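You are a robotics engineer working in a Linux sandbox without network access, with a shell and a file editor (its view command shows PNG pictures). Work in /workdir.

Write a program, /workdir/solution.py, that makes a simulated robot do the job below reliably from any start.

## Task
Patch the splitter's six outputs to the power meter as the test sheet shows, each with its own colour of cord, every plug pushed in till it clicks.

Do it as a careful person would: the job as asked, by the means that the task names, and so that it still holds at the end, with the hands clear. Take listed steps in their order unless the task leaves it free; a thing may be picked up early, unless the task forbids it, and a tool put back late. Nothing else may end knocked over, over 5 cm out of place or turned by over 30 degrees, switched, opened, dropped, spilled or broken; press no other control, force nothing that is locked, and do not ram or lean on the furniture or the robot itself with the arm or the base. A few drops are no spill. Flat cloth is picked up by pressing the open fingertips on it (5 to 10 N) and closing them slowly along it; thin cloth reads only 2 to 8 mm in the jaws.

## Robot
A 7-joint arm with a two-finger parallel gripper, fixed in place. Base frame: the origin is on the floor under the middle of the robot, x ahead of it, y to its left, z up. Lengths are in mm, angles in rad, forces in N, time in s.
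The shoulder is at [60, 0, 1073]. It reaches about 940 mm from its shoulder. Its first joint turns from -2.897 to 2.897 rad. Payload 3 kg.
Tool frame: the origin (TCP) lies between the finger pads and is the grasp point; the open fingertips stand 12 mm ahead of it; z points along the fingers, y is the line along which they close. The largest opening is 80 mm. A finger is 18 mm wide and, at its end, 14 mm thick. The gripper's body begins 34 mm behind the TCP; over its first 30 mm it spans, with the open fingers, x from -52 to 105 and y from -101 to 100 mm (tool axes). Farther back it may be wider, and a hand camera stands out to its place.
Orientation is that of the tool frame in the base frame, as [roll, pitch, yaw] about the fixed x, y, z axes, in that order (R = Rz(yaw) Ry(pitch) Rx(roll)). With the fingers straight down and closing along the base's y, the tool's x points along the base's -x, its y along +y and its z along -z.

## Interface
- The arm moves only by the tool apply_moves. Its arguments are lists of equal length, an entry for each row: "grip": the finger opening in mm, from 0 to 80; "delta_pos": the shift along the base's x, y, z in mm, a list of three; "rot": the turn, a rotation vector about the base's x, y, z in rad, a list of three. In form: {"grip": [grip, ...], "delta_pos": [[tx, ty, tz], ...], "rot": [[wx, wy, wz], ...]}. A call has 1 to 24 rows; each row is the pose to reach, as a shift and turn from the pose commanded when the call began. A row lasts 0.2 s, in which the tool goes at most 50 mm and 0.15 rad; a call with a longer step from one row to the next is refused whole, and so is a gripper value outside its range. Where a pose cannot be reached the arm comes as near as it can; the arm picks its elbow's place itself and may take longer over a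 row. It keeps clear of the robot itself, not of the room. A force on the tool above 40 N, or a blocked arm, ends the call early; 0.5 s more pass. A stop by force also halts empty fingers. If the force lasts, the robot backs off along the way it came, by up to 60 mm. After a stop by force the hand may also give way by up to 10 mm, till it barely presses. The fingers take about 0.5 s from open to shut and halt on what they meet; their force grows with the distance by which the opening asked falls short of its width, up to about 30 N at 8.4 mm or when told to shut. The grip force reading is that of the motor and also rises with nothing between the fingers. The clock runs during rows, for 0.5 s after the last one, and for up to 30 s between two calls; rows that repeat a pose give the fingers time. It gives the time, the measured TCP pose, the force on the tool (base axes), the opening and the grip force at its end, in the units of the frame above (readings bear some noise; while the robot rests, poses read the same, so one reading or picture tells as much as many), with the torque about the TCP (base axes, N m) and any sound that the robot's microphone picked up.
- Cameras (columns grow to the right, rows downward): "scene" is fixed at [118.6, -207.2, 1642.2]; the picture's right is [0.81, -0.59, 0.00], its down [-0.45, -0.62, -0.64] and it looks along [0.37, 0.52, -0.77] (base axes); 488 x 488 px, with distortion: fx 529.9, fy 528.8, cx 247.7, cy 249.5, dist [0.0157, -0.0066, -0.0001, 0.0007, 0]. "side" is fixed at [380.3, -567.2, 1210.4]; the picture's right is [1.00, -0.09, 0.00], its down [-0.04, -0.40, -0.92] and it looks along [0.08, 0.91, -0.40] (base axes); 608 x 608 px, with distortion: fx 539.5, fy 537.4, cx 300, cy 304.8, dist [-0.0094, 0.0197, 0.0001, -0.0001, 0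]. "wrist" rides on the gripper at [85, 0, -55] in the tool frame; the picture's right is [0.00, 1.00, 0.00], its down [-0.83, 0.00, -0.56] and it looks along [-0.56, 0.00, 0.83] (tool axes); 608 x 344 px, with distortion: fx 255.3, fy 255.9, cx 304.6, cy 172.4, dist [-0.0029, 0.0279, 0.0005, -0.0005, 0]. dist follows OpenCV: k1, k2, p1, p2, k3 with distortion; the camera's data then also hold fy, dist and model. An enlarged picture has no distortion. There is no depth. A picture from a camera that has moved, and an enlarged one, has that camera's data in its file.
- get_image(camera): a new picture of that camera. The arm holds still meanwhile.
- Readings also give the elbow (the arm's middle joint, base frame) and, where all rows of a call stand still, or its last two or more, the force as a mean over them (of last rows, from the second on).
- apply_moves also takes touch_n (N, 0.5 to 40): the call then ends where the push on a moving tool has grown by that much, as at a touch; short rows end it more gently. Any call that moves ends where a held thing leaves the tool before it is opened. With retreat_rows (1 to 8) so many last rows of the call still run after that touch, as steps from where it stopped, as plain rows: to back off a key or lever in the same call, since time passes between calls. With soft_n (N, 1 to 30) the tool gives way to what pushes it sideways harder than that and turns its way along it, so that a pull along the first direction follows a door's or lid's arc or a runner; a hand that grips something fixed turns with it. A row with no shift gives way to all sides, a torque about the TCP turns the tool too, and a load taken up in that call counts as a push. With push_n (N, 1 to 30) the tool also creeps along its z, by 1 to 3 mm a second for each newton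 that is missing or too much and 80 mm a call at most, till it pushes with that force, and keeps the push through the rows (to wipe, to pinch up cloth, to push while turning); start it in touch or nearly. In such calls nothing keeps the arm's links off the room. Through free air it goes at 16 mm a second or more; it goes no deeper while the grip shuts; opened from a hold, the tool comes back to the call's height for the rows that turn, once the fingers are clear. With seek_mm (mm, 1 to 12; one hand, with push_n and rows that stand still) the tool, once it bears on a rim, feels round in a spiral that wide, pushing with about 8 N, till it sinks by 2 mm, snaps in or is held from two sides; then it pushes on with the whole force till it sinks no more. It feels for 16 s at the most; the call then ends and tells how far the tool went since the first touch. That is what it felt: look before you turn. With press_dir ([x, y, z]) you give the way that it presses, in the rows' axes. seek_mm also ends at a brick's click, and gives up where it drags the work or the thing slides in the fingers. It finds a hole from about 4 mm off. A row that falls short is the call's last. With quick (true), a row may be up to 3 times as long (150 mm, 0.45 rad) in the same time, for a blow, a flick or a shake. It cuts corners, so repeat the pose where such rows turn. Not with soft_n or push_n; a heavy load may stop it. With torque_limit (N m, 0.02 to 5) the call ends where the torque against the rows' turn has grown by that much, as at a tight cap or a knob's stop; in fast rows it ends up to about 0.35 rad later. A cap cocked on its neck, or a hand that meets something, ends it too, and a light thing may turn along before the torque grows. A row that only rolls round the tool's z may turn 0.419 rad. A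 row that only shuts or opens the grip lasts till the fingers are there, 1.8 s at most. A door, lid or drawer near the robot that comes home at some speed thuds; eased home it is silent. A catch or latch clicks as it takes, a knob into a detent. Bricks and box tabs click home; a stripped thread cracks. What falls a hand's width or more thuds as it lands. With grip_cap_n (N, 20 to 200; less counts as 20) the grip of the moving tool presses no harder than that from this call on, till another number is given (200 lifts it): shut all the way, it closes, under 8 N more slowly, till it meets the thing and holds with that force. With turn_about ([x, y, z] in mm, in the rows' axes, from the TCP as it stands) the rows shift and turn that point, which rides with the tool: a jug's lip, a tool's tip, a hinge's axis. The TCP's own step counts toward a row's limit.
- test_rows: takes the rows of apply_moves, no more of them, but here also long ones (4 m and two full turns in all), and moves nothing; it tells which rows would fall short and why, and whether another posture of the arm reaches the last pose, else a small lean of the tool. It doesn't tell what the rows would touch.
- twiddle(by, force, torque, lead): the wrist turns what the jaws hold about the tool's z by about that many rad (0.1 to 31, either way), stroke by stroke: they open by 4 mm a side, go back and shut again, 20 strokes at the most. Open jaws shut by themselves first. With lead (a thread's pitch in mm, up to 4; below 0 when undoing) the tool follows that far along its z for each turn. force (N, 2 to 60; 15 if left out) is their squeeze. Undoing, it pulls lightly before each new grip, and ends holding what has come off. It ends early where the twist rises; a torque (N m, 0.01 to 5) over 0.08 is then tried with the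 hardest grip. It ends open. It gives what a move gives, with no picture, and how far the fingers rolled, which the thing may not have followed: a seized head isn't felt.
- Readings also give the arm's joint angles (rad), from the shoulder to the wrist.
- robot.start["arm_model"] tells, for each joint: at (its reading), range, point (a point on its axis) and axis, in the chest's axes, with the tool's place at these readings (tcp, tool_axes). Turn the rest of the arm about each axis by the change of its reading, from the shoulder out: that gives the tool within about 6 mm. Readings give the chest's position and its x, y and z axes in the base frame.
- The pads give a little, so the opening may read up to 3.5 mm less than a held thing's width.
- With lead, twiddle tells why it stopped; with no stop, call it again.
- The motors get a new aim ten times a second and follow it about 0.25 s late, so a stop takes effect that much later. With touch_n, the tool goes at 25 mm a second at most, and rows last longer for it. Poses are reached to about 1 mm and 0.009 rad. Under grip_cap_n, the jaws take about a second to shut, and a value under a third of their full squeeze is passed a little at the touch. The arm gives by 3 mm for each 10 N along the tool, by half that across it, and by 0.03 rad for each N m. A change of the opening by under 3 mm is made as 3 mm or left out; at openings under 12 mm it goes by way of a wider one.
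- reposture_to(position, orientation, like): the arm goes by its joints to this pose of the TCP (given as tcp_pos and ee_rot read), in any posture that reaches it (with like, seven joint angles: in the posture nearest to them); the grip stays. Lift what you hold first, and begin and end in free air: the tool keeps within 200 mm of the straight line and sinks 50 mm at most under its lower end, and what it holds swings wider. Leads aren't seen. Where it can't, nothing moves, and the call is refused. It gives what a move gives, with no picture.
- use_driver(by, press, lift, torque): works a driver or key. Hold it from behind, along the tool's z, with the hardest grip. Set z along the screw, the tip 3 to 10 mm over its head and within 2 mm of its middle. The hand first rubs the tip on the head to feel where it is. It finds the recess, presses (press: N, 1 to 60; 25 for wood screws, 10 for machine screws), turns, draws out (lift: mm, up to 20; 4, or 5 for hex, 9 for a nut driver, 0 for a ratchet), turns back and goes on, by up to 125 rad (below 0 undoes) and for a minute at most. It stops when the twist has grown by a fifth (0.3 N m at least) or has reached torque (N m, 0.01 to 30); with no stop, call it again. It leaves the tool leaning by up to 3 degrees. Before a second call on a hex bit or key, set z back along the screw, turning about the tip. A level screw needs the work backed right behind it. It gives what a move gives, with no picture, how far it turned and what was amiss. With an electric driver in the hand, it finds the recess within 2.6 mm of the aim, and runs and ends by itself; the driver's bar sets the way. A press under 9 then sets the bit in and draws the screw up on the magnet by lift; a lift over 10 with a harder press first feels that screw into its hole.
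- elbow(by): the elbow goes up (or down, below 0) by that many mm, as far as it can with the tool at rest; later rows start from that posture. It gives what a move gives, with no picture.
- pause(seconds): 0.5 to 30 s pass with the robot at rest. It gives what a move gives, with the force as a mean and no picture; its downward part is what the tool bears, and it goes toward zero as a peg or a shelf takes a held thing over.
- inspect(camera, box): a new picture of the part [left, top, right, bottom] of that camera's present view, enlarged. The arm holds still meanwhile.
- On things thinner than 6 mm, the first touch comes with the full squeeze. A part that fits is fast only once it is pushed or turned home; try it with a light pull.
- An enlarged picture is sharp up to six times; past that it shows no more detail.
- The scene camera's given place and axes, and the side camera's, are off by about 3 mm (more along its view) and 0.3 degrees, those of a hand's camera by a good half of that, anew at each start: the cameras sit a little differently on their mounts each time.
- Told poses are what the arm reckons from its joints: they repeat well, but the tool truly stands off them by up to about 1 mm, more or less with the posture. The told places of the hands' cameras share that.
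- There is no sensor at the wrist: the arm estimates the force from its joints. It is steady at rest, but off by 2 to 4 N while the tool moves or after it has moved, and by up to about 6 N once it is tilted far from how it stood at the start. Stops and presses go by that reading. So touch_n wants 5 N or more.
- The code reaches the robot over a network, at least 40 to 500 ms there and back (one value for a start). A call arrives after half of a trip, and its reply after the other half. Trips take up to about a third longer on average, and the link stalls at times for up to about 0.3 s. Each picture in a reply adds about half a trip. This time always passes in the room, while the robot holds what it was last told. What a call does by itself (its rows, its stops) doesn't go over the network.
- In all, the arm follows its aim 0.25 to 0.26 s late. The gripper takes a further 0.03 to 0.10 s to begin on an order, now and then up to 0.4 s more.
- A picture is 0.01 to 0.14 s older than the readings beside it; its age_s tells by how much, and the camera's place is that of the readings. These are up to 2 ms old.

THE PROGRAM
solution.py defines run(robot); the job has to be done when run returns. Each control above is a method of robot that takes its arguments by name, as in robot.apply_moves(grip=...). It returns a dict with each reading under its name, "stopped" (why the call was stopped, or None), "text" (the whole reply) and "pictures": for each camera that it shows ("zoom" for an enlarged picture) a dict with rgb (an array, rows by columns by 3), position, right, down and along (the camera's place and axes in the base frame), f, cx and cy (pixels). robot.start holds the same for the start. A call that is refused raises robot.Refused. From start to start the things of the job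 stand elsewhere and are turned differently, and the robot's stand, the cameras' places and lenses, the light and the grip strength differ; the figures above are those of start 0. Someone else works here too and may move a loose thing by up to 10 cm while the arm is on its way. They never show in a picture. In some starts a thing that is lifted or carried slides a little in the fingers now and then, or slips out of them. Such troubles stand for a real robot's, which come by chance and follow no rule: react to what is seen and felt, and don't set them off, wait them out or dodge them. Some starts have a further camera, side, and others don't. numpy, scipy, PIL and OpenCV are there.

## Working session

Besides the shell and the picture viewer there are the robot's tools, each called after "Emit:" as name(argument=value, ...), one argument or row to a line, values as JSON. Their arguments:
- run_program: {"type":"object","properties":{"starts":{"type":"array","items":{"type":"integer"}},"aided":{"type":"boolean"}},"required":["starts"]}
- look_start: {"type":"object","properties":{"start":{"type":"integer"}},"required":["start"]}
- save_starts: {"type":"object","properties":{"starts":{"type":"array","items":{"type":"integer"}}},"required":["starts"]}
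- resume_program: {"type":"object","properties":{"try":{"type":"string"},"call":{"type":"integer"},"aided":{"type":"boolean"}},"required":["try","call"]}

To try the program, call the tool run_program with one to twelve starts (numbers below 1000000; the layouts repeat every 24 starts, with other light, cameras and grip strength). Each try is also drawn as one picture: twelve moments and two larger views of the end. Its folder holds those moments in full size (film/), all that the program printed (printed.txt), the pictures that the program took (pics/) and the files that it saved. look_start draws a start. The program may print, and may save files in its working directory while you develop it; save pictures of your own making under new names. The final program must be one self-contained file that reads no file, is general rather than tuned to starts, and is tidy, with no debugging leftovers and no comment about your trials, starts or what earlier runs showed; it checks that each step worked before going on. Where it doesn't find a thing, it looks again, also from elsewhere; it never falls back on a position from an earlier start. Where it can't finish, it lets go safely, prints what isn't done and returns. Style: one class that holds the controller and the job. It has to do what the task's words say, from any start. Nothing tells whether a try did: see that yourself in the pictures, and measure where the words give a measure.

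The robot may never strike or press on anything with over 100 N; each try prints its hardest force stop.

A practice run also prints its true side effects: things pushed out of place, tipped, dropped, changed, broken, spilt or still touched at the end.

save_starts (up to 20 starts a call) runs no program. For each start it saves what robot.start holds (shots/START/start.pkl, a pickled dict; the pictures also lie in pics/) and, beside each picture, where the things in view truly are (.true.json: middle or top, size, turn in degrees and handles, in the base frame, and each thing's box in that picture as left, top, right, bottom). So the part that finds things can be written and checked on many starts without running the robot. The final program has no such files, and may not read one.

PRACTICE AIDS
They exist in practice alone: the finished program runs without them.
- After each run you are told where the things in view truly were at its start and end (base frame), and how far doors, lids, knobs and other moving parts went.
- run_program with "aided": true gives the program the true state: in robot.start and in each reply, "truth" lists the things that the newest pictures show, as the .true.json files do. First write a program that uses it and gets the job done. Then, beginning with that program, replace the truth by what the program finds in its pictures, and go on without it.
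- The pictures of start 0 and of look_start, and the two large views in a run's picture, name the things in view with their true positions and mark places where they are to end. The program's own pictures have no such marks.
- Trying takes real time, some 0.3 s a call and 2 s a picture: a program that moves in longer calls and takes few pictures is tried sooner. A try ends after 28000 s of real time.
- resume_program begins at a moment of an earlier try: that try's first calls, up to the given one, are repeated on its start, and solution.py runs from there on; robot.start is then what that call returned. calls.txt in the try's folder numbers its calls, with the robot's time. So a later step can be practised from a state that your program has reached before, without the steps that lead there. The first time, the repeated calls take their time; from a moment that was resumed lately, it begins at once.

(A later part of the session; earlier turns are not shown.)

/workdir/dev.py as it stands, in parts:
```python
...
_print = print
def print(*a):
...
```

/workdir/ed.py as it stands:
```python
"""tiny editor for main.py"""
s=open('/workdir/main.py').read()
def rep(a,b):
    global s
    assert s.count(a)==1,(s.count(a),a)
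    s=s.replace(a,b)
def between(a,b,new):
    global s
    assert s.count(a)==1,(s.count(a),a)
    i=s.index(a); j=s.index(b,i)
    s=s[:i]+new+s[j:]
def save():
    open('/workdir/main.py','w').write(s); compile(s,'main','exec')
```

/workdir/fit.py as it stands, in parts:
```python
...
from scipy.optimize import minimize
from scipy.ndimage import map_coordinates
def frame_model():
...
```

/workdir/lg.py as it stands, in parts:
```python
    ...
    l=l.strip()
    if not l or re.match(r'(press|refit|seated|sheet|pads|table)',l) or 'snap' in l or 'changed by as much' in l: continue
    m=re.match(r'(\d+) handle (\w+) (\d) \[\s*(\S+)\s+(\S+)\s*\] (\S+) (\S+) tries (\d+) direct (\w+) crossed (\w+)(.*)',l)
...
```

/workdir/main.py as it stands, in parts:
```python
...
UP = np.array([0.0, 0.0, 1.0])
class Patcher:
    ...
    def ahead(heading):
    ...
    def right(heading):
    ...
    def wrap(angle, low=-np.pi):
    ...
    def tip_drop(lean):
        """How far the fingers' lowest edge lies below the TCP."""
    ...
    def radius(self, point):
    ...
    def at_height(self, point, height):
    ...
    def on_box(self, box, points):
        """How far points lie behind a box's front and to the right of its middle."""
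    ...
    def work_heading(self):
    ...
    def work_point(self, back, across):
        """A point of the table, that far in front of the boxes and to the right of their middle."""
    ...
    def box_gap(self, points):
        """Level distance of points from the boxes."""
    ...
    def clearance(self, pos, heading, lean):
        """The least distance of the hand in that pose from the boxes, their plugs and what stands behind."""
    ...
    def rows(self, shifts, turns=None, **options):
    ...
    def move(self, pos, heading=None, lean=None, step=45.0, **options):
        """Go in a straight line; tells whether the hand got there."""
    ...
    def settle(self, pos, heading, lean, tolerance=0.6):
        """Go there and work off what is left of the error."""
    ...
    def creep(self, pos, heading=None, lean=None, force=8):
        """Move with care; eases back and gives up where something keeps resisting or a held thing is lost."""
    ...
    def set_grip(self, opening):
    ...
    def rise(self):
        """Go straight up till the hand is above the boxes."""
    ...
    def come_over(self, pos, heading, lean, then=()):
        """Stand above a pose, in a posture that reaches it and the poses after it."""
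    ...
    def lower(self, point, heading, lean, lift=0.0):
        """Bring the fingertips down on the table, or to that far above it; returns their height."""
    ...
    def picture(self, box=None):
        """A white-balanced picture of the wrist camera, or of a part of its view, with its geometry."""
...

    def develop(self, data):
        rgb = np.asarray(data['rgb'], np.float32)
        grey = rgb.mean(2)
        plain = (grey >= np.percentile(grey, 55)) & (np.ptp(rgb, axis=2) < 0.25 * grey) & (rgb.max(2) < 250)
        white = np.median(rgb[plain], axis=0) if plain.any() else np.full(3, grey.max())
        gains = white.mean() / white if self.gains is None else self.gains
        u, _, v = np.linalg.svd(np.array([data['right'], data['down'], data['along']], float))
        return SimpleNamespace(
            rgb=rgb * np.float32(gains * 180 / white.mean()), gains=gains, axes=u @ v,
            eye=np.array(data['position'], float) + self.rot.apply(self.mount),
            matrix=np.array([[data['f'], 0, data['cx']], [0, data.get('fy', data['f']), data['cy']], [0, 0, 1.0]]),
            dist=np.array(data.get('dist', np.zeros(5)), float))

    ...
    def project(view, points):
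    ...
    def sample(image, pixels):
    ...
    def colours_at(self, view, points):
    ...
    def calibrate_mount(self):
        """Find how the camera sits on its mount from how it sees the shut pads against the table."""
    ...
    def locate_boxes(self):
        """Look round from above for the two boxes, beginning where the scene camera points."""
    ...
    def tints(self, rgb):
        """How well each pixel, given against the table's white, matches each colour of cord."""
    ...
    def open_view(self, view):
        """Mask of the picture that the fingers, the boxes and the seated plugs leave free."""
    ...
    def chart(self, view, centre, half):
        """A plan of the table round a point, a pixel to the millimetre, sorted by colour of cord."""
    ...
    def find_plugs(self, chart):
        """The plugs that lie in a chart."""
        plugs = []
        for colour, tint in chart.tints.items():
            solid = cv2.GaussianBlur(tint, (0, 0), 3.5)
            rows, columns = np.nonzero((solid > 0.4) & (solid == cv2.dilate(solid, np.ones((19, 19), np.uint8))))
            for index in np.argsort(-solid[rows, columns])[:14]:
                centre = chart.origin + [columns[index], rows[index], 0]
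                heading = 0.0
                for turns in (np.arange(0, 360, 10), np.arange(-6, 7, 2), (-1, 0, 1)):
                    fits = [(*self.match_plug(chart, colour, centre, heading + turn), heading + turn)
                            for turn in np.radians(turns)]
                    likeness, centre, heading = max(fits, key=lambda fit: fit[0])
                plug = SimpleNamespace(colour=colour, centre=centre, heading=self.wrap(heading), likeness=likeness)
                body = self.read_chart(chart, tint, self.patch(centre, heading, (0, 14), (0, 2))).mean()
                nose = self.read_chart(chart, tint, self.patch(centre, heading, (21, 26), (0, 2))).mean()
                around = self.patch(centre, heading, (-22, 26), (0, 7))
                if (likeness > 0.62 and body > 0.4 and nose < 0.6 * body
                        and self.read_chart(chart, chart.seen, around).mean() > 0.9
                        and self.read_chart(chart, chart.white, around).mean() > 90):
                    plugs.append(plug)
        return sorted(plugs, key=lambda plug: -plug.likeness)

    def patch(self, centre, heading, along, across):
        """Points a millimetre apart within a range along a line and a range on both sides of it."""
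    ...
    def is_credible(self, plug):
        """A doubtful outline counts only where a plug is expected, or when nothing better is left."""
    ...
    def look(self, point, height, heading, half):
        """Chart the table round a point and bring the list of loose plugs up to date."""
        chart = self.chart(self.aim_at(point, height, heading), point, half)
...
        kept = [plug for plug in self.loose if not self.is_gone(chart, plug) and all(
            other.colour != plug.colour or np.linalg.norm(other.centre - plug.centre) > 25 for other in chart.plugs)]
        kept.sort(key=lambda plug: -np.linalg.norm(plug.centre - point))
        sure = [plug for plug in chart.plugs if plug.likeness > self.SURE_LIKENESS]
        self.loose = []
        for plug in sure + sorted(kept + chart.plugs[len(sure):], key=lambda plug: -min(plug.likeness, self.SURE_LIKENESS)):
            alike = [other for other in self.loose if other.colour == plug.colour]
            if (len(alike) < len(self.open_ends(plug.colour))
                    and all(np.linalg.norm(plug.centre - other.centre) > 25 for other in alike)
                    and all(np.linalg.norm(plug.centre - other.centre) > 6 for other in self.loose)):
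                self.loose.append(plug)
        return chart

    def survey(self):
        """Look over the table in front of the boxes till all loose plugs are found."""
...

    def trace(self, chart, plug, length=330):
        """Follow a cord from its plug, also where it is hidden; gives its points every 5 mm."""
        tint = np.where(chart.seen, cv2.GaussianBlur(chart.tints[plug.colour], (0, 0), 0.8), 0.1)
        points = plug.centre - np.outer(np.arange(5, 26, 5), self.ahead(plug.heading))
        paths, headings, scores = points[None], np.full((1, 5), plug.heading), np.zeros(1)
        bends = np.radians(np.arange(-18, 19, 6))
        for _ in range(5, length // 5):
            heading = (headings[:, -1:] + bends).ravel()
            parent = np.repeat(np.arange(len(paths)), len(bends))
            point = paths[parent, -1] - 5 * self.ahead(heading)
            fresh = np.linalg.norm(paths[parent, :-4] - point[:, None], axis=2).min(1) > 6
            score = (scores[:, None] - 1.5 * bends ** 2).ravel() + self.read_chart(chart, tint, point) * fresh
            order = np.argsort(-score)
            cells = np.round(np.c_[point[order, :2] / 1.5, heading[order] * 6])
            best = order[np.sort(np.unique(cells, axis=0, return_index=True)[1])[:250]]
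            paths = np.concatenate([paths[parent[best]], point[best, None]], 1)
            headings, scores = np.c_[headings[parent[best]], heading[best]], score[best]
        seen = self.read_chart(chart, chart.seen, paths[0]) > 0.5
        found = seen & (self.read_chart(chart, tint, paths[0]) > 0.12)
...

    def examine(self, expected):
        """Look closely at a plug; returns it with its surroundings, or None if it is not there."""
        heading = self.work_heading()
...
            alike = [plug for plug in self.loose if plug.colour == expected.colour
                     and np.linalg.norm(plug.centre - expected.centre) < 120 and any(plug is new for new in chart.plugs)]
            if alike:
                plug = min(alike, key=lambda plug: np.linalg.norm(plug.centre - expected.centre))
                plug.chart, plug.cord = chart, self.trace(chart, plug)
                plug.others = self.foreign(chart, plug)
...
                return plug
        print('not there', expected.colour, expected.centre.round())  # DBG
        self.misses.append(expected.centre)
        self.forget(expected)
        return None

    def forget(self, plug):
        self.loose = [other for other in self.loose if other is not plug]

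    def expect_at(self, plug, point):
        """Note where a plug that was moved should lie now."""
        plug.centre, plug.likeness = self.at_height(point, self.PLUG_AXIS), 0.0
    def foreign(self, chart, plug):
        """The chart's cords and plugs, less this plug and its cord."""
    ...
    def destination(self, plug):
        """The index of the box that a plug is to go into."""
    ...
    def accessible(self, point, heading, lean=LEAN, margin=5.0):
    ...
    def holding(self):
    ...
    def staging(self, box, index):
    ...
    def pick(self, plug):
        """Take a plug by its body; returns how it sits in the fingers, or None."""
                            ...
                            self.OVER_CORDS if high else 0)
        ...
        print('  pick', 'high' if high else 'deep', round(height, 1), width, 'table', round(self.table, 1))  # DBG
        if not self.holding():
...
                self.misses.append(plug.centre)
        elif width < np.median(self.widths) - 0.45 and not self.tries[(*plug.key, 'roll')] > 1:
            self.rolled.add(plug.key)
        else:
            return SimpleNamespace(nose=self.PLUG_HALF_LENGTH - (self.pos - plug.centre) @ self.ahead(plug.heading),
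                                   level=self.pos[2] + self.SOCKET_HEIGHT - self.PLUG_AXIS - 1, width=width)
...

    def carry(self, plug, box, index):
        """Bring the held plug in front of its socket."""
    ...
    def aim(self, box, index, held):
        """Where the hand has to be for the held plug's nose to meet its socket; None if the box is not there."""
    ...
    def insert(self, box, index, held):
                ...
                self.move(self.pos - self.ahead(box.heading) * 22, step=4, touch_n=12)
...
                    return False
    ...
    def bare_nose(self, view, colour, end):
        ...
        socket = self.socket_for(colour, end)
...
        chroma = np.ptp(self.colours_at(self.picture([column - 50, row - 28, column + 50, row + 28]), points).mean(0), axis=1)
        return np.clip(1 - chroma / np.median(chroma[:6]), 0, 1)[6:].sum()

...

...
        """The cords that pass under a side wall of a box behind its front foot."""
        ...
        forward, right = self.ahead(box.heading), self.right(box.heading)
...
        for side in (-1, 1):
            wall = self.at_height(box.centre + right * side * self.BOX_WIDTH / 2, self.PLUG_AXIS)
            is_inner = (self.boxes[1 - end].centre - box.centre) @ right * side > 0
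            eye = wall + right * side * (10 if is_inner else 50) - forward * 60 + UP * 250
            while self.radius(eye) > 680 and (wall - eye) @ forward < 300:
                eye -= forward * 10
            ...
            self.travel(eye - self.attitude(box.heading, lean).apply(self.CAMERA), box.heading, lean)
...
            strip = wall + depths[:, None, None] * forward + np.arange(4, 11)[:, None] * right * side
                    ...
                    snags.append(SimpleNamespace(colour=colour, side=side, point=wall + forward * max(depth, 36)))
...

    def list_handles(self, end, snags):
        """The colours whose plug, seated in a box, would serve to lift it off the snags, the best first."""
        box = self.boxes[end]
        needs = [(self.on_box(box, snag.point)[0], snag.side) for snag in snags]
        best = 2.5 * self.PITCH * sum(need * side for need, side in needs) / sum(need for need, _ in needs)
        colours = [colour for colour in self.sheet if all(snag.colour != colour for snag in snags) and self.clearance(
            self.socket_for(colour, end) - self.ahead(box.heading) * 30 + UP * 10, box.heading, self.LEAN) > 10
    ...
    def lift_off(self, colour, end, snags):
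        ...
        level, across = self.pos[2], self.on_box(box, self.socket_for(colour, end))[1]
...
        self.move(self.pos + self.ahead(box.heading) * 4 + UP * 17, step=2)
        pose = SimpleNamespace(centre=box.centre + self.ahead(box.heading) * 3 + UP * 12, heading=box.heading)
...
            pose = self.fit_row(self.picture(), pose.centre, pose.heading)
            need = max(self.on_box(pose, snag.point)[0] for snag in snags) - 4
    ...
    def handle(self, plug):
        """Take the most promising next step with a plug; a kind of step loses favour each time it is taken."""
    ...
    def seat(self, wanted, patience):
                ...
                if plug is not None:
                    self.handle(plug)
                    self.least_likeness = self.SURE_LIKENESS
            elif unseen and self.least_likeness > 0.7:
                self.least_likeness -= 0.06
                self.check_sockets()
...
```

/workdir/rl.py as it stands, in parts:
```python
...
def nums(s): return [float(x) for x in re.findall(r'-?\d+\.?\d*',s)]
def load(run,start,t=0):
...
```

View /workdir/v/a.png

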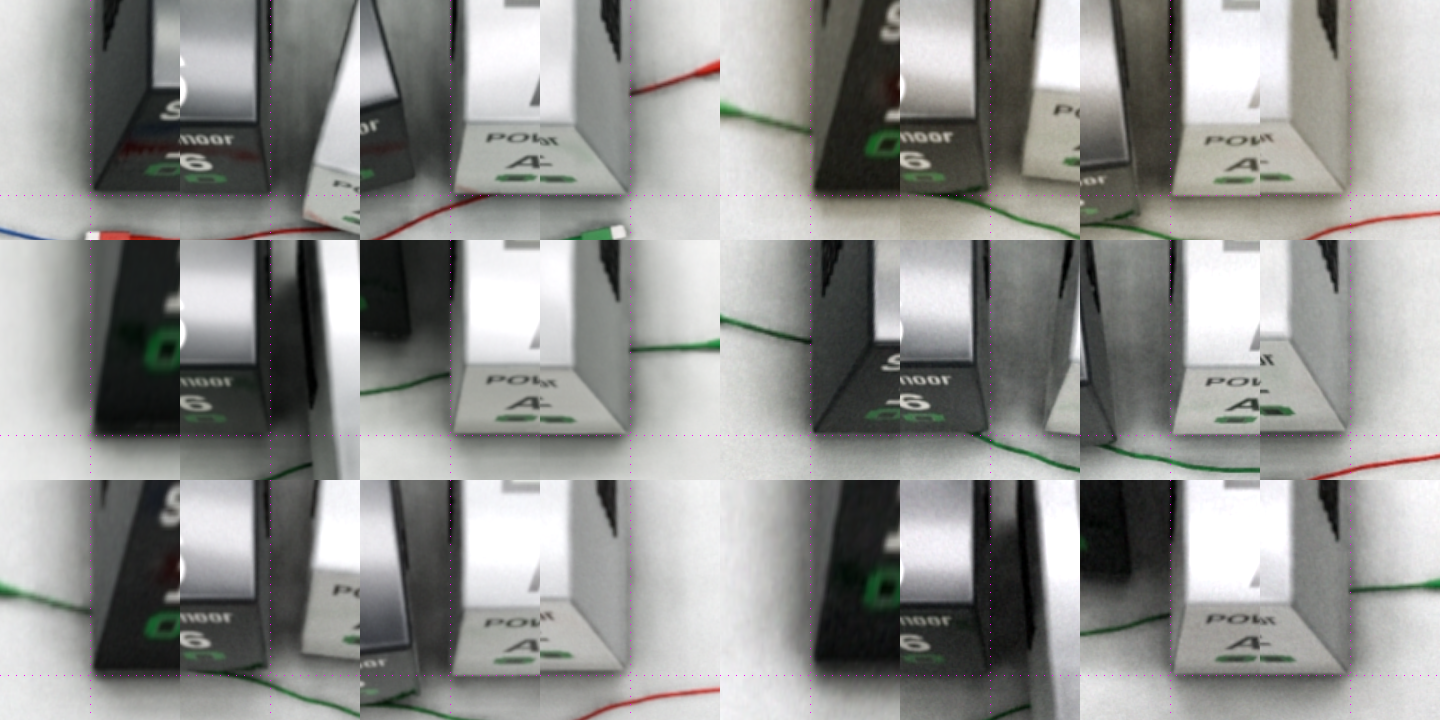

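```bash
cd /workdir && grep -A24 "grip seated" runs/041_start4/log.txt | grep -v lift | cut -c1-150 | head -12; sed -n '/^6[0-9] \|^7[0-9] /p' runs/041_start4/calls.txt | cut -c1-150 | tail -12; python3 - <<'E'
from ed import *
between("            chart = self.chart(self.picture(), wall, 150)","        return snags",'''            snags += self.cords_at_wall(self.picture(), wall, forward, right * side, side)
''')
rep("        depths = np.arange(0.0, 110.0)\n","")
rep("    def find_snags(self, end):",'''    def cords_at_wall(self, view, corner, forward, outward, side):
        """The cords that come out from under a side wall, which begins at that corner, behind the front foot."""
        depths, snags = np.arange(-20.0, 120.0), []
        strip = corner + depths[:, None, None] * forward + np.arange(6, 16)[:, None] * outward
        rgb = cv2.GaussianBlur(self.colours_at(view, strip), (0, 0), 0.8)
        seen = self.sample(self.open_view(view), self.project(view, strip))
        for colour, tint in self.tints(rgb / np.maximum(median_filter(rgb, (21, 1, 1)), 30)).items():
            profile = np.convolve(np.sort(cv2.dilate(tint * seen, np.ones((7, 1), np.uint8)))[:, 3], np.ones(7) / 7, 'same')
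            depth = depths[profile.argmax()]
            if profile.max() > 0.08: print('  wall', side, colour, depth, round(profile.max(), 2))  # DBG
            if profile.max() > 0.22 and depth > self.FOOT_DEPTHS[0]:
                snags.append(SimpleNamespace(colour=colour, side=side, point=corner + forward * max(depth, 36)))
        return snags

    def find_snags(self, end):''')
rep("import map_coordinates","import map_coordinates, median_filter")
save()
E
cat > t9.py <<'E'
import rl,off,cv2,numpy as np,sys
for s in (2,4,14,20,28,38):
    P=rl.load('042',s); print(s)
    for k,f in enumerate(P.pics[-4:]):
        end,side=k//2,(-1,1)[k%2]; b=P.boxes[end]; v=off.see(P,f)
        fw,r=P.ahead(b.heading),P.right(b.heading); wall=P.at_height(b.centre+r*side*130,2)
        P.cords_at_wall(v,wall,fw,r*side,side)
E
python3 t9.py | tr '\n' ' '
```

```text
  grip seated brown 1 8.2
      @ 134 None stopped in row 4: the force on the tool passed its limit at 40 N (the  [-2.0, -2.0, -12.0]
      @ 138 None stopped in row 6: the force on the tool passed its limit at 40 N (the  [-3.0, -1.0, -13.0]
      @ 143 None stopped in row 5: the force on the tool passed its limit at 40 N (the  [-1.0, -1.0, -12.0]
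      @ 147 None stopped in row 3: the force on the tool passed its limit at 40 N (the  [-2.0, -1.0, -12.0]
remeasured [599.2 198.4 781. ] -14.6 21.6 moved 26.0
  seated blue 1 0.0
  seated orange 1 0.0
  seated green 1 0.0
  seated brown 1 0.89
  seated red 1 0.0
  seated yellow 1 0.11
68 130.0 s apply_moves
69 130.1 s get_image
70 132.3 s apply_moves
71 132.4 s get_image
72 134.1 s apply_moves
73 134.2 s get_image
74 136.5 s apply_moves
75 136.6 s get_image
76 138.5 s apply_moves
77 138.6 s get_image
78 140.8 s apply_moves
79 140.9 s get_image
2   wall -1 red -11.0 0.54   wall 1 red 71.0 0.42 4   wall -1 green 46.0 0.13   wall 1 green -12.0 0.39   wall 1 red -17.0 0.52   wall 1 brown -17.0 0.09 14   wall 1 green 85.0 0.14   wall -1 green 39.0 0.38   wall 1 green 58.0 0.39 20   wall -1 green 65.0 0.24   wall 1 green -8.0 0.59   wall -1 green -15.0 0.73   wall 1 red -17.0 0.34 28   wall -1 green 45.0 0.12   wall 1 green -11.0 0.58   wall 1 red -16.0 0.49 38   wall 1 green 87.0 0.11   wall -1 green 38.0 0.44   wall 1 green 58.0 0.3 
```

```bash
cd /workdir && sed -i "s/l=f\"\\\\n{t} {m\[2\]\[:3\]}{m\[3\]} /l=f\"\\\\n{t} {m[2][:3]}{m[3]} /" lg.py && sed -i "s/(press|refit|seated|sheet|pads|table)/(press|refit|seated|sheet|pads|table|check 0 \\\\[\\\\]|grip seated)/" lg.py && python3 lg.py 041 2 | cut -c1-210 | head -40; python3 lg.py 041 20 | cut -c1-210 | tail -42
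```

```text
box [701.8 247 783.7] 6.2 21.8 |box [681 -31.5 783.4] -9.3 20.1 |S0 |wall 0 1 green 34 0.12 |wall 1 1 red 67 0.19 |wall 1 1 brown 68 0.1 |proud 29.6 ((38), (21)) |remeasured [700.9 -35.5 781.9] -7.9 20.3 moved 
92 gre1 (634,-125,-88) .98 t0 |rake d 55 c15 at [646 -72] stroke 91 |h-0 |
116 red0 (658,353,95) .99 t0 |rake d 125 c58 at [679 230] stroke 180 |h0.1 |
146 gre1 (563,-126,-85) .97 t1 D |R-3 c40 at [563 -129] -85 sk0 to [584 -68] -61 body |h3.2 |width 7.6 |
187 red1 (738,-192,-77) .87 t0 |rake d 200 c78 at [672 -20] stroke 220 |h0.2 |no red [630 -177 744] |S1 |
303 blu0 (634,434,62) .98 t0 |rake d 55 c15 at [631 388] stroke 77 |h-0.2 |
327 red0 (536,206,60) .99 t1 D |pick deep 0.3 7.8  |insert 1 -0 z 0.8 |OK |
376 gre1 (533,-65,-23) .99 t2 D |pick high 7.8 20  |
398 gre1 (532,-65,-24) .99 t3 D |pick high 8 20  |
419 gre1 (532,-65,-24) .99 t4 D |pick high 8.1 20  |
438 blu1 (521,-89,-39) .99 t0 D |pick high 8.3 20  |
459 blu1 (521,-89,-38) .99 t1 D |pick high 8.1 20  |
479 blu1 (520,-89,-39) .99 t2 D |R-3 c100 at [523 -91] -39 sk0 to [562 19] -46 body |h8.1 |
499 blu1 (521,-89,-38) .99 t3 D |R40 c123 at [490 -65] -43 sk0 to [533 50] -46 cord |h2.4 |width 0 |
531 blu1 (558,10,-31) .99 t4 D |R80 c77 at [485 35] -6 sk0 to [478 51] -1 cord |h0.1 |width 0.6 |
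568 bro1 (508,-104,-49) .98 t0 D |pick deep -0 7.8  |insert 1 0.3 z 1.2 |OK |
618 yel0 (469,368,80) .98 t0 D |pick high 3.8 7.6  |insert 1 0.1 z 0.6 |OK |
669 blu0 (624,451,37) .98 t1 D |pick high 6.8 20  |
689 blu0 (624,451,37) .99 t2 D |pick high 7.2 20  |
709 blu0 (624,451,37) .99 t3 D |R205 c88 at [498 295] 49 sk0 to [449 296] 49 cord |h0.1 |width 1.6 |
739 blu0 (598,432,33) .98 t4 D |R-3 c100 at [600 433] 33 sk0 to [590 393] 29 body |h8.2 |
758 gre0 (585,433,35) .97 t0 D |pick high 3.5 0  |
780 gre0 (603,419,15) .98 t1 D |R40 c33 at [565 409] 17 sk0 to [544 439] 14 cord |h0.1 |width 0.6 |no brown [543 429 744] |S1 |truth off [6.9 8.8 -0.2] -2 [740, 748] |
883 bro0 (537,422,51) .85 t0 D |pick high 3.7 4.4  |no brown [537 422 744] |S1 |no brown [543 431 744] ... |S1 |stopped: cap |not done: the blue plug at output 1, the blue plug at channel C, the orange plug at 
box [433.1 592.6 783.2] 48.5 22.2 |box [644 388.7 783.4] 41.4 21.3 |S0 |wall 0 -1 green 61 0.24 |proud 11.8 None |truth off [-0.4 -0.5 3.9] 2 [741, 753] |
48 gre1 (667,308,-53) .98 t0 |truth off [-0.3 -0.7 3.9] 2 [741, 753] |
51 gre1 (667,308,-53) .98 t3 X |
56 red0 (329,567,140) .99 t0 |rake d 55 c15 at [381 543] stroke 67 |h1.1 |
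77 gre0 (330,798,123) .95 t0 |
79 gre0 (330,798,123) .96 t3 |
82 blu0 (222,665,125) .98 t0 |rake d 55 c15 at [264 631] stroke 52 |h0.6 |
107 yel1 (506,258,-51) .97 t0 D |pick high 3.1 7.7  |@ 156 it sank and bears again, or is held from two sides; [-1, 1, -0] |seek -3.3 |insert 0 0.3 z 0.3 |@ 189 it sank and bears again, or is held from two side
204 red0 (306,536,126) .98 t1 D |pick high 3.8 7.9  |@ 251 it sank and bears again, or is held from two sides; [-1, 0, -1] |seek -1.7 |insert 1 0.7 z 1.9 |OK |
264 blu1 (620,231,-48) .99 t0 D |pick deep 0.7 7.9  |insert 1 0.5 z 0.9 |OK |
307 ora1 (534,175,-45) .97 t0 D |pick deep 0.1 7.7  |@ 361 it sank and bears again, or is held from two sides; [-1, -1, -1] |seek -5.7 |insert 0 -0.8 z -0.4 |failed, arrived True None 7.9 [-7.7 -9.8 7.9] |remea
409 ora1 (488,377,72) .92 t2 D X |pick high 4.2 7.7  |insert 1 -0.5 z 0.1 |OK |truth off [-0.1 -0.6 3.2] 2 [741, 753] |
452 gre1 (667,308,-53) .98 t6 |truth off [0.8 -0.3 3.2] 1 [741, 753] |
456 gre1 (666,307,-54) .98 t9 |
462 bro0 (196,469,137) .98 t0 D |pick deep 0.4 7.9  |insert 1 -0.1 z 0.4 |OK |
510 red1 (793,214,-35) .97 t0 D |pick deep -0 7.9  |insert 1 -0.3 z 0.4 |OK |
560 blu0 (202,647,132) .99 t1 D |pick high 8.2 20  |
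581 yel0 (217,659,120) .98 t0 D |pick high 8.4 20  |
602 yel0 (217,659,120) .99 t1 D |pick high 8.4 20  |
622 yel0 (217,659,120) .99 t2 D |R-3 c100 at [216 662] 120 sk0 to [299 581] 45 body |h8.2 |
642 yel0 (217,659,120) .99 t3 D |
645 blu0 (203,646,132) .99 t2 D |R95 c69 at [265 576] 92 sk-40 to [230 524] 92 cord |h0.5 |width 1.8 |
673 blu0 (219,617,93) .98 t3 D |pick high 7.6 20  |
693 blu0 (218,618,94) .99 t4 D |R-3 c100 at [218 621] 94 sk0 to [268 601] 90 body |h8.2 |
712 bro1 (667,136,-25) .98 t0 D |pick deep 0.2 7.9  |@ 766 it sank and bears again, or is held from two sides; [1, -0, 0] |seek -4.3 |insert 0 -2.6 z -0.1 |@ 802 it sank and bears again, or is held from two sid
817 ora0 (166,636,128) .98 t0 D |pick deep 0.2 7.9  |insert 1 -0.2 z 1 |OK |
858 gre0 (329,798,123) .95 t6 |
861 gre0 (330,798,123) .95 t9 |no green [664 312 744] |S0 |no green [666 307 744] ... |S0 |stopped: cap |not done: the blue plug at output 1, the green plug at output 3, the green plug at channel E, the yellow 
```

```bash
cd /workdir && cat > pr.py <<'E'
"""pr.py RUN STARTS: press traces of the insertions that needed a seek or failed"""
import sys,re,rl
for s in sys.argv[2:]:
    L=open(f'runs/{sys.argv[1]}_start{s}/log.txt').read().split('\n'); cur='';out=[];n=0
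    for l in L:
        m=re.match(r'(\d+) handle (\w+) (\d)',l); x=rl.nums(l)
        if m: name=m[2][:2]+m[3]
        if l.startswith('  refit'): cur=f'{name} box{x[0]:.0f},{x[1]:.0f} as{x[5]:+.1f} dz{x[6]-x[7]:+.1f} '
        if l.startswith('     press'): cur+=f'{x[0]:.0f}:{x[1]:.0f} '
        if l.startswith('     seek'): cur+=f'S{x[0]:.0f} '
        if l.startswith('     jab'): cur+=f'J{x[0]:.0f} '
        if l.startswith('  insert'):
            n+=1
            if 'S' in cur[3:] or 'J' in cur or not x[0] or 'all' in sys.argv[0]: out.append(cur+('ok' if x[0] else 'FAIL')+f' y{x[1]:+.1f} z{x[2]:+.1f}')
    print(s,n,'\n  '+'\n  '.join(out))
E
python3 pr.py 041 20 4 14 1 6 9 11 2; grep -A3 "failed" runs/041_start20/log.txt | cut -c1-150
```

```text
20 11 
  ye1 box0,0 as+0.1 dz-4.0 -6:9 -6:16 S-3 -3:6 -3:13 -3:17 -3:22 FAIL y+0.3 z+0.3
  ye1 box0,0 as+0.1 dz-3.3 -5:4 -5:12 -4:13 -3:16 S-2 -2:5 -2:13 -2:17 -0:19 2:18 4:2 ok y+0.6 z+0.2
  re0 box0,0 as+0.6 dz-0.7 -5:7 -4:10 -4:13 -3:16 S-2 -2:5 -1:10 1:10 2:11 ok y+0.7 z+1.9
  or1 box1,0 as+0.2 dz-1.5 -8:13 -6:14 S-6 FAIL y-0.8 z-0.4
  br1 box0,1 as+0.4 dz-0.4 -7:11 -7:15 S-4 -4:5 -4:14 -3:16 -2:20 -1:21 1:21 4:20 6:21 FAIL y-2.6 z-0.1
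  br1 box1,3 as+0.3 dz-1.3 -6:4 -4:5 -3:11 -3:15 S-2 -2:5 -2:13 -2:17 1:15 2:20 ok y-0.3 z+4.4
4 14 
  br1 box0,-0 as+0.2 dz-4.5 -9:19 S-3 -3:6 -3:12 -3:16 0:14 ok y-0.9 z+6.0
  gr1 box0,0 as+0.8 dz-2.7 -8:13 -7:18 S0 0:4 1:11 3:10 ok y+0.4 z+3.2
  ye1 box0,-0 as+0.3 dz-0.6 -8:9 -6:12 -6:15 S-2 -2:10 0:12 2:12 ok y+0.8 z-0.5
  or1 box0,-0 as+0.0 dz-1.5 -9:12 -8:16 S-9 FAIL y+0.8 z+1.6
  or1 box-0,0 as+0.0 dz-0.9 -10:14 -8:16 S-4 -4:4 -4:9 -2:9 ok y+1.1 z+1.4
  ye0 box3,-0 as+0.2 dz-0.2 -7:9 -6:11 -5:14 -4:17 S-5 -5:4 -4:9 -3:14 -2:19 -2:22 -1:25 FAIL y-2.5 z-0.0
  ye0 box-0,2 as+0.4 dz-0.3 -5:3 -4:6 -3:11 -2:14 -1:16 S1 1:9 2:11 3:15 4:17 5:20 6:25 FAIL y-1.3 z+2.4
14 11 
  gr0 box0,-0 as-0.3 dz-0.3 -8:10 -8:14 S1 ok y+1.8 z+2.7
  ye1 box0,-0 as+0.0 dz-0.7 -6:6 -5:10 -4:14 S-0 ok y-0.2 z+1.4
1 13 
  re0 box1,-0 as+0.4 dz+0.4 -6:8 -6:12 -5:17 S-2 -2:12 0:12 2:12 ok y-0.5 z+2.2
  re1 box-0,0 as+0.7 dz-1.7 -6:7 -4:11 -4:15 S0 2:13 4:15 6:15 FAIL y+2.6 z+3.4
  re1 box-4,2 as+0.6 dz+0.7 -5:6 -5:13 -2:11 -1:14 1:14 S2 ok y+0.2 z+0.6
  br0 box-0,-0 as+0.3 dz-0.2 -5:8 -5:10 -4:12 -2:15 S-2 ok y+0.1 z-0.3
  ye0 box-0,-0 as+0.6 dz-0.5 -6:10 -6:13 -5:16 S-3 -3:6 -2:11 -0:9 ok y-0.2 z+2.4
  br1 box1,0 as+0.7 dz-1.0 -8:12 -4:8 -4:12 -3:16 S-0 0:11 2:12 4:13 ok y-1.0 z+1.7
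6 12 
  bl1 box1,-0 as+0.2 dz-0.9 -9:19 S-2 -1:10 0:11 2:13 ok y-1.1 z+1.6
9 12 
  or0 box-0,0 as+0.1 dz-0.3 -6:7 -5:10 -4:14 S0 ok y+0.9 z+1.4
  ye1 box0,-0 as+0.2 dz-1.6 -6:4 -5:9 -4:14 -3:17 S0 0:10 2:10 4:13 ok y+0.5 z+1.3
  br0 box0,-0 as+0.2 dz-0.7 -6:7 -5:8 -4:12 -3:17 S1 ok y-0.3 z+1.8
  ye0 box-0,0 as-0.2 dz-0.9 -6:9 -6:13 -5:16 S-3 -3:5 -2:10 ok y-1.2 z+1.9
11 12 
  br1 box0,0 as-0.5 dz-0.7 -6:8 -5:11 -4:14 S-2 -2:15 -2:19 1:18 ok y+0.1 z+2.2
2 3 
  
  failed, arrived True None 7.9 [-7.7 -9.8  7.9]
      @ 368 None stopped in row 4: the force on the tool changed by as much as was aske [-2.0, -2.0, 0.0]
      @ 369 None stopped in row 1: the force on the tool changed by as much as was aske [-2.0, -2.0, 1.0]
      @ 370 None stopped in row 1: the force on the tool changed by as much as was aske [-2.0, 0.0, 0.0]
```

```bash
cd /workdir && python3 - <<'E'
from ed import *
# zoomed wall pictures
rep("            snags += self.cords_at_wall(self.picture(), wall, forward, right * side, side)\n","            snags += self.cords_at_wall(self.close_up(self.picture(), wall + forward * 50, 150), wall, forward, right * side, side)\n")
rep("    def develop(self, data):",'''    def close_up(self, view, point, width):
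        """An enlarged picture round a point of the present view; that many of its pixels wide."""
        half = np.array([width, width * 0.8]) / 2
        middle = np.clip(self.project(view, point), half, view.rgb.shape[1::-1] - half)
        return self.picture([*(middle - half), *(middle + half)])

    def develop(self, data):''')
between("        column, row = self.project(view, socket)","        return np.clip(1 - chroma",'''        points = self.patch(socket + UP * self.PLUG_AXIS, self.boxes[end].heading, (-14, 0), (0, 1))
        chroma = np.ptp(self.colours_at(self.close_up(view, socket, 100), points).mean(0), axis=1)
''')
rep("        side = np.sign(sum({snag.side for snag in snags}))\n","        side = self.outer_side(end) if all(snag.side == self.outer_side(end) for snag in snags) else 0\n")
rep("""            is_inner = (self.boxes[1 - end].centre - box.centre) @ right * side > 0
            eye = wall + right * side * (10 if is_inner else 50) - forward * 60 + UP * 250
""","""            eye = wall + right * side * (50 if side == self.outer_side(end) else 10) - forward * 60 + UP * 250
""")
rep("    def cords_at_wall(",'''    def outer_side(self, end):
        """1 if a box's right wall faces away from its neighbour, -1 if its left does."""
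        return np.sign((self.boxes[end].centre - self.boxes[1 - end].centre) @ self.right(self.boxes[end].heading))

    def cords_at_wall(''')
between("        needs = [(self.on_box(box, snag.point)[0]","        colours = [colour for colour in self.sheet if all(snag","        best = 2.5 * self.PITCH * self.lifted_side(end, snags)\n")
rep("        side = self.outer_side(end) if all(snag.side == self.outer_side(end) for snag in snags) else 0\n","        side = self.lifted_side(end, snags)\n")
rep("    def list_handles(",'''    def lifted_side(self, end, snags):
        """The side of a box that is to swing back; 0 if it has to go back as a whole."""
        return self.outer_side(end) * all(snag.side == self.outer_side(end) for snag in snags)

    def list_handles(''')
rep("        for _ in range(12):\n            pose =","        for _ in range(20):\n            pose =")
rep("def trace(self, chart, plug, length=330)","def trace(self, chart, plug, length=400)")
rep("        chart.plugs = [plug for plug in self.find_plugs(chart) if self.is_credible(plug)]\n","        chart.plugs = [plug for plug in self.find_plugs(chart) if self.is_credible(plug)]\n")
rep("plug = SimpleNamespace(colour=colour, centre=centre, heading=self.wrap(heading), likeness=likeness)","plug = SimpleNamespace(colour=colour, centre=centre, heading=self.wrap(heading), likeness=likeness,\n                                       chart=chart)")
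between("    def examine(self","    def forget(",'''    def examine(self, expected):
        """Look closely at a plug; returns it with its surroundings, or None if it is not there."""
        heading = self.work_heading()
        side = np.sign((expected.centre - self.work_point(0, 0)) @ self.right(heading))
        for back, turn in ((0, 0.0), (70, side * 0.5)):
            chart = self.look(expected.centre - self.ahead(heading) * back, 250, heading + turn, 280)
            alike = [plug for plug in self.loose if plug.colour == expected.colour and plug.chart is chart
                     and np.linalg.norm(plug.centre - expected.centre) < 120]
            if alike:
                break
        else:
            alike = [plug for plug in self.loose if plug is expected and plug.chart and plug.likeness > 0.9]
        if not alike:
            print('not there', expected.colour, expected.centre.round(), round(float(expected.likeness), 2))  # DBG
            self.misses.append(expected.centre)
            self.forget(expected)
            return None
        plug = min(alike, key=lambda plug: np.linalg.norm(plug.centre - expected.centre))
        plug.cord = self.trace(plug.chart, plug)
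        plug.others = self.foreign(plug.chart, plug)
        plug.key = plug.colour, self.destination(plug)
        return plug

''')
rep("                    self.handle(plug)\n","                    self.handle(plug)\n                    for other in self.loose:\n                        other.chart = None\n")
rep("""        if not self.holding():
            if width < 6:
                self.misses.append(plug.centre)
""","""        if not self.holding():
            if width < 6:
                self.misses.append(plug.centre)
            elif 6 < height < 10:
                self.set_grip(70.0)     # a finger stands on another plug and draws it aside
                self.move(self.pos + UP * 15)
""")
rep("if not (self.holding() and self.creep(self.staging(box, index), box.heading)):","if not (self.holding() and self.creep(self.staging(box, index), box.heading, force=12)):")
save()
E
grep -n "chart" main.py | grep -n "plug.chart" | wc -l
cat > e2.py <<'E'
def run(robot):
    P = Patcher(robot)
    P.locate_boxes(); P.calibrate_mount()
    P.sheet = {'blue': (0, 2), 'orange': (1, 0), 'green': (2, 4), 'brown': (3, 1), 'red': (4, 5), 'yellow': (5, 3)}
    P.survey()
    P.find_snags(0); P.find_snags(1)
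    for k in range(2):
        plug = P.examine(min(P.loose, key=lambda p: P.box_gap(p.centre[None])[0] + 500 * (P.radius(p.centre) > 800) + 500 * (abs((p.centre - P.work_point(0, 0)) @ P.right(P.work_heading())) > 260)))
        h = min(P.boxes, key=lambda box: np.linalg.norm(box.centre - plug.centre)).heading
        lean = np.radians(30)
        point = plug.centre + P.ahead(plug.heading) * 7 + P.ahead(h) * 3.5
        pos = P.at_height(point, P.tip_drop(lean) + 8)
        gap0 = P.box_gap(plug.centre[None])[0]; h0 = plug.heading
        if P.clearance(pos, h, lean) < 2: _print('no room', gap0); break
        P.grip = 0.0; P.come_over(pos, h, lean)
        z = P.lower(point, h, lean)
        P.rows(np.outer(np.arange(1, 17), -P.ahead(h) * 4), push_n=5, press_dir=[0, 0, -1])
        z2 = P.pos[2] - P.table - P.tip_drop(lean); P.rise()
        P.expect_at(plug, plug.centre - P.ahead(h) * 40)
        plug = P.examine(plug)
        t = min((t for t in P.truth if t['name'] == plug.colour + ' plug'), key=lambda t: np.linalg.norm(np.array(t['centre']) - plug.centre))
        _print('drag', plug.colour, round(gap0), round(np.degrees(h0)), 'h', round(z, 1), round(z2, 1), '->', round(P.box_gap(plug.centre[None])[0]), round(np.degrees(plug.heading)), round(t['yaw'] + 90), t['foot_top_z'])
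    cands = [p for p in P.loose if P.accessible(p.centre, p.heading) and p.colour in ('orange', 'yellow') and P.radius(p.centre) < 650]
    plug = P.examine(max(cands, key=lambda p: P.box_gap(p.centre[None])[0]))
    colour, end = plug.key; box, index = P.boxes[end], P.sheet[colour][end]
    P.grip = 20.0; P.come_over(P.at_height(plug.centre, P.tip_drop(P.LEAN)), plug.heading, P.LEAN)
    held = P.pick(plug); P.carry(plug, box, index)
    for dy, dz in ((0, 0), (0, 1), (0, 2), (0, 3), (0, -1), (0, 1), (1, 1), (-1, 1), (0, 0)):
        mouth = P.aim(box, index, held); f, r = P.ahead(box.heading), P.right(box.heading)
        seen = mouth[2] - held.level
        mouth = np.append(mouth[:2], held.level + dz) + r * dy; end_ = mouth + f * 7.7
        P.move(mouth - f * 14, box.heading, P.LEAN, step=12); P.settle(mouth - f * 5, box.heading, P.LEAN, 0.5)
        rest, P.clicks = P.force, 0; o = []
        P.rows(np.outer([2, 4, 5, 5], f))
        for k in range(8):
            P.rows(np.outer([1, 1.5, 1.5, 1.5], f)); F = rest - np.array(P.reply.get('mean force', P.force))
            o.append(f'{(P.pos - end_) @ f:.1f}:{F @ f:.0f}')
            if F @ f > 9.5 or P.clicks or (P.pos - end_) @ f > -2.5: break
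        _print(dy, dz, f'vis{seen:+.1f}', ' '.join(o), f'Fy{F @ r:+.1f} Fz{F[2]:+.1f} y{(P.pos - end_) @ r:+.1f} z{P.pos[2] - end_[2]:+.1f}', P.clicks or '')
        P.move(P.pos - f * 25, step=4); P.move(P.staging(box, index), box.heading)
E
python3 dev.py e2.py
```

```text
7
```

Emit:
run_program(
  starts=[20,4,1],
  aided=true,
)

```text
start 20: the program ran to its end; ended at 212 s after 148 calls; force stops 0; side effects: patch orange b is still touched; picture: runs/043_start20/film.png
truly, at the start (base frame, mm): blue patch cord middle [422.0, 450.0, 742.0]; blue plug middle [221.0, 671.0, 744.0], turned 43.0 degrees; blue plug middle [622.0, 229.0, 744.0], turned -138.0 degrees; orange patch cord middle [350.0, 404.0, 742.0]; orange plug middle [166.0, 636.0, 744.0], turned 39.0 degrees; orange plug middle [534.0, 176.0, 744.0], turned -135.0 degrees; green patch cord middle [497.0, 552.0, 742.0]; green plug middle [329.0, 798.0, 744.0], turned 34.0 degrees; green plug middle [667.0, 307.0, 747.0], turned -145.0 degrees; brown patch cord middle [439.0, 300.0, 742.0]; brown plug middle [195.0, 471.0, 744.0], turned 55.0 degrees; brown plug middle [684.0, 129.0, 744.0], turned -125.0 degrees; red patch cord middle [565.0, 386.0, 742.0]; red plug middle [329.0, 568.0, 744.0], turned 51.0 degrees; red plug middle [803.0, 207.0, 744.0], turned -127.0 degrees; yellow patch cord middle [338.0, 503.0, 742.0]
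truly, at the end (base frame, mm): blue patch cord middle [421.0, 449.0, 742.0]; blue plug middle [221.0, 671.0, 744.0], turned 43.0 degrees; blue plug middle [622.0, 229.0, 744.0], turned -138.0 degrees; orange patch cord middle [337.0, 429.0, 753.0]; orange plug middle [164.0, 639.0, 744.0], turned 44.0 degrees; orange plug middle [533.0, 417.0, 817.0], turned -48.0 degrees; green patch cord middle [496.0, 548.0, 742.0]; green plug middle [330.0, 796.0, 744.0], turned 34.0 degrees; green plug middle [655.0, 296.0, 744.0], turned -145.0 degrees; brown patch cord middle [438.0, 297.0, 742.0]; brown plug middle [195.0, 471.0, 744.0], turned 55.0 degrees; brown plug middle [684.0, 129.0, 744.0], turned -125.0 degrees; red patch cord middle [563.0, 386.0, 742.0]; red plug middle [328.0, 569.0, 744.0], turned 50.0 degrees; red plug middle [802.0, 207.0, 744.0], turned -127.0 degrees; yellow patch cord middle [338.0, 503.0, 742.0]
drag green 39 -54 h 11.9 1.1 -> 46 -57 -55 [740.0, 752.0]
drag green 46 -56 h 11.4 1.2 -> 56 -55 -55 [740.0, 749.0]
0 0 vis-0.2 -7.9:7 -7.4:11 Fy+1.1 Fz-1.4 y-0.4 z-0.1 
0 1 vis-0.8 -8.0:5 -7.2:7 -6.4:9 -5.8:12 Fy+1.4 Fz-0.5 y-0.1 z-0.1 
0 2 vis-0.4 -7.5:4 -7.0:7 -6.1:9 -5.1:11 Fy-0.1 Fz-1.6 y-0.2 z+0.1 
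0 3 vis-0.2 -7.4:7 -7.0:9 -6.4:11 Fy-0.3 Fz-1.9 y-0.4 z+0.4 
0 -1 vis+0.3 -9.9:14 Fy-1.3 Fz-2.5 y+0.0 z+0.6 
0 1 vis+0.2 -9.3:10 Fy-0.5 Fz-1.8 y-0.2 z+0.4 
1 1 vis-0.3 -7.8:6 -6.9:8 -5.8:10 Fy+2.0 Fz-1.8 y-0.9 z+0.3 
-1 1 vis-0.4 -7.5:7 -6.9:9 -6.3:11 Fy+0.2 Fz-2.7 y+0.6 z+0.7 
0 0 vis-0.2 -7.2:6 -7.1:9 -6.6:14 Fy+0.1 Fz-1.8 y-0.4 z-0.1

start 4: the program ran to its end; ended at 250 s after 170 calls; force stops 0; side effects: patch orange a is still touched; picture: runs/043_start4/film.png
truly, at the start (base frame, mm): blue patch cord middle [430.0, 370.0, 742.0]; blue plug middle [417.0, 668.0, 744.0], turned 2.0 degrees; blue plug middle [442.0, 72.0, 744.0], turned -178.0 degrees; orange patch cord middle [328.0, 275.0, 742.0]; orange plug middle [313.0, 573.0, 744.0], turned 3.0 degrees; orange plug middle [344.0, -23.0, 744.0], turned -177.0 degrees; green patch cord middle [559.0, 355.0, 742.0]; green plug middle [602.0, 650.0, 744.0], turned -8.0 degrees; green plug middle [514.0, 60.0, 744.0], turned 173.0 degrees; brown patch cord middle [401.0, 265.0, 742.0]; brown plug middle [360.0, 560.0, 744.0], turned 8.0 degrees; brown plug middle [441.0, -31.0, 744.0], turned -172.0 degrees; red patch cord middle [518.0, 209.0, 742.0]; red plug middle [480.0, 505.0, 744.0], turned 8.0 degrees; red plug middle [563.0, -86.0, 744.0], turned -172.0 degrees; yellow patch cord middle [352.0, 395.0, 742.0]
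truly, at the end (base frame, mm): blue patch cord middle [430.0, 370.0, 742.0]; blue plug middle [417.0, 668.0, 744.0], turned 2.0 degrees; blue plug middle [442.0, 72.0, 744.0], turned -178.0 degrees; orange patch cord middle [371.0, 273.0, 758.0]; orange plug middle [486.0, 496.0, 819.0], turned -86.0 degrees; orange plug middle [344.0, -19.0, 744.0], turned -179.0 degrees; green patch cord middle [541.0, 347.0, 742.0]; green plug middle [601.0, 638.0, 744.0], turned -8.0 degrees; green plug middle [455.0, 62.0, 744.0], turned 167.0 degrees; brown patch cord middle [400.0, 265.0, 742.0]; brown plug middle [360.0, 560.0, 744.0], turned 8.0 degrees; brown plug middle [441.0, -31.0, 744.0], turned -172.0 degrees; red patch cord middle [506.0, 211.0, 742.0]; red plug middle [440.0, 501.0, 744.0], turned 10.0 degrees; red plug middle [562.0, -82.0, 744.0], turned -171.0 degrees; yellow patch cord middle [352.0, 395.0, 742.0]
drag green 56 -96 h 9.2 9.1 -> 116 -102 258 [740.0, 748.0]
drag red 73 97 h 9.2 3.1 -> 113 99 100 [740.0, 748.0]
0 0 vis-0.5 -7.1:3 -6.3:5 -5.4:8 -5.2:9 -4.4:10 Fy-1.8 Fz-0.5 y+0.1 z+0.7 
0 1 vis-0.5 -7.5:3 -6.1:5 -5.9:7 -5.1:8 -4.6:10 Fy-3.7 Fz-0.1 y+0.3 z-0.2 
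0 2 vis-0.5 -7.3:3 -6.3:4 -5.3:7 -5.0:9 -4.7:11 Fy-4.2 Fz-0.0 y-0.6 z+0.4 
0 3 vis-0.1 -7.5:2 -6.8:4 -5.9:7 -5.7:9 -5.2:11 Fy-3.2 Fz-3.4 y-0.7 z+0.7 
0 -1 vis+0.7 -7.2:3 -7.4:6 -7.3:11 Fy-2.0 Fz-0.6 y-0.8 z+1.0 
0 1 vis+0.4 -7.2:2 -7.3:5 -7.2:7 -7.2:10 Fy-1.7 Fz-1.6 y-0.3 z+0.2 
1 1 vis+0.4 -7.2:2 -7.2:6 -7.1:9 -7.0:11 Fy-2.0 Fz-0.0 y-0.8 z+1.0 
-1 1 vis+0.5 -7.1:2 -7.1:5 -7.0:10 Fy-4.6 Fz-2.2 y-0.8 z+0.7 
0 0 vis+0.5 -7.3:2 -7.3:6 -7.3:9 -7.2:12 Fy-3.4 Fz-0.8 y-0.7 z+1.1

start 1: the program ran to its end; ended at 256 s after 157 calls; force stops 0; side effects: patch yellow a is still touched; picture: runs/043_start1/film.png
truly, at the start (base frame, mm): blue patch cord middle [486.0, 446.0, 742.0]; blue plug middle [472.0, 744.0, 744.0], turned 3.0 degrees; blue plug middle [504.0, 149.0, 744.0], turned -177.0 degrees; orange patch cord middle [358.0, 189.0, 742.0]; orange plug middle [350.0, 488.0, 744.0], turned 1.0 degrees; orange plug middle [362.0, -109.0, 744.0], turned -179.0 degrees; green patch cord middle [451.0, 318.0, 742.0]; green plug middle [488.0, 612.0, 745.0], turned -12.0 degrees; green plug middle [405.0, 24.0, 744.0], turned 172.0 degrees; brown patch cord middle [443.0, 275.0, 742.0]; brown plug middle [392.0, 565.0, 744.0], turned 10.0 degrees; brown plug middle [496.0, -17.0, 744.0], turned -169.0 degrees; red patch cord middle [494.0, 382.0, 742.0]; red plug middle [539.0, 675.0, 744.0], turned -8.0 degrees; red plug middle [454.0, 89.0, 745.0], turned 172.0 degrees; yellow patch cord middle [310.0, 280.0, 742.0]
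truly, at the end (base frame, mm): blue patch cord middle [476.0, 442.0, 742.0]; blue plug middle [472.0, 740.0, 744.0], turned 3.0 degrees; blue plug middle [458.0, 145.0, 744.0], turned -180.0 degrees; orange patch cord middle [358.0, 189.0, 742.0]; orange plug middle [350.0, 488.0, 744.0], turned 1.0 degrees; orange plug middle [362.0, -109.0, 744.0], turned -179.0 degrees; green patch cord middle [451.0, 318.0, 742.0]; green plug middle [488.0, 612.0, 744.0], turned -12.0 degrees; green plug middle [405.0, 24.0, 744.0], turned 172.0 degrees; brown patch cord middle [438.0, 274.0, 742.0]; brown plug middle [392.0, 565.0, 744.0], turned 10.0 degrees; brown plug middle [494.0, -14.0, 744.0], turned -159.0 degrees; red patch cord middle [488.0, 380.0, 742.0]; red plug middle [539.0, 674.0, 744.0], turned -8.0 degrees; red plug middle [449.0, 87.0, 744.0], turned -173.0 degrees; yellow patch cord middle [338.0, 239.0, 755.0]
drag blue 42 -86 h 9.7 3.3 -> 50 -87 -87 [740.0, 748.0]
drag blue 50 -86 h 9.9 8.3 -> 89 -90 -90 [740.0, 748.0]
0 0 vis-0.5 -7.8:5 -6.9:8 -6.1:10 Fy-2.0 Fz+0.5 y+0.1 z-0.3 
0 1 vis-0.7 -9.0:7 -8.9:10 Fy-2.1 Fz-0.3 y-0.3 z+0.7 
0 2 vis-0.8 -8.8:6 -8.8:9 -8.8:12 Fy-4.3 Fz-2.2 y-0.2 z+0.3 
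0 3 vis-0.8 -8.7:8 -8.7:11 Fy-2.8 Fz-0.4 y-0.6 z+0.5 
0 -1 vis-0.8 -7.8:4 -7.1:7 -6.4:9 -5.5:11 Fy-1.9 Fz+0.1 y+0.0 z+0.9 
0 1 vis-0.9 -9.3:9 -9.3:12 Fy-3.7 Fz-1.8 y-0.6 z+0.5 
1 1 vis-0.8 -7.2:3 -6.8:7 -5.8:7 -5.5:9 -5.0:11 Fy-2.1 Fz-0.3 y-0.6 z+0.4 
-1 1 vis-0.2 -7.5:4 -6.6:5 -5.8:7 -5.5:9 -5.0:11 Fy-4.8 Fz-1.4 y+0.7 z+0.2 
0 0 vis-0.3 -7.2:3 -6.8:5 -6.4:7 -5.1:9 -4.9:11 Fy-6.4 Fz-1.0 y-0.1 z+0.5
```

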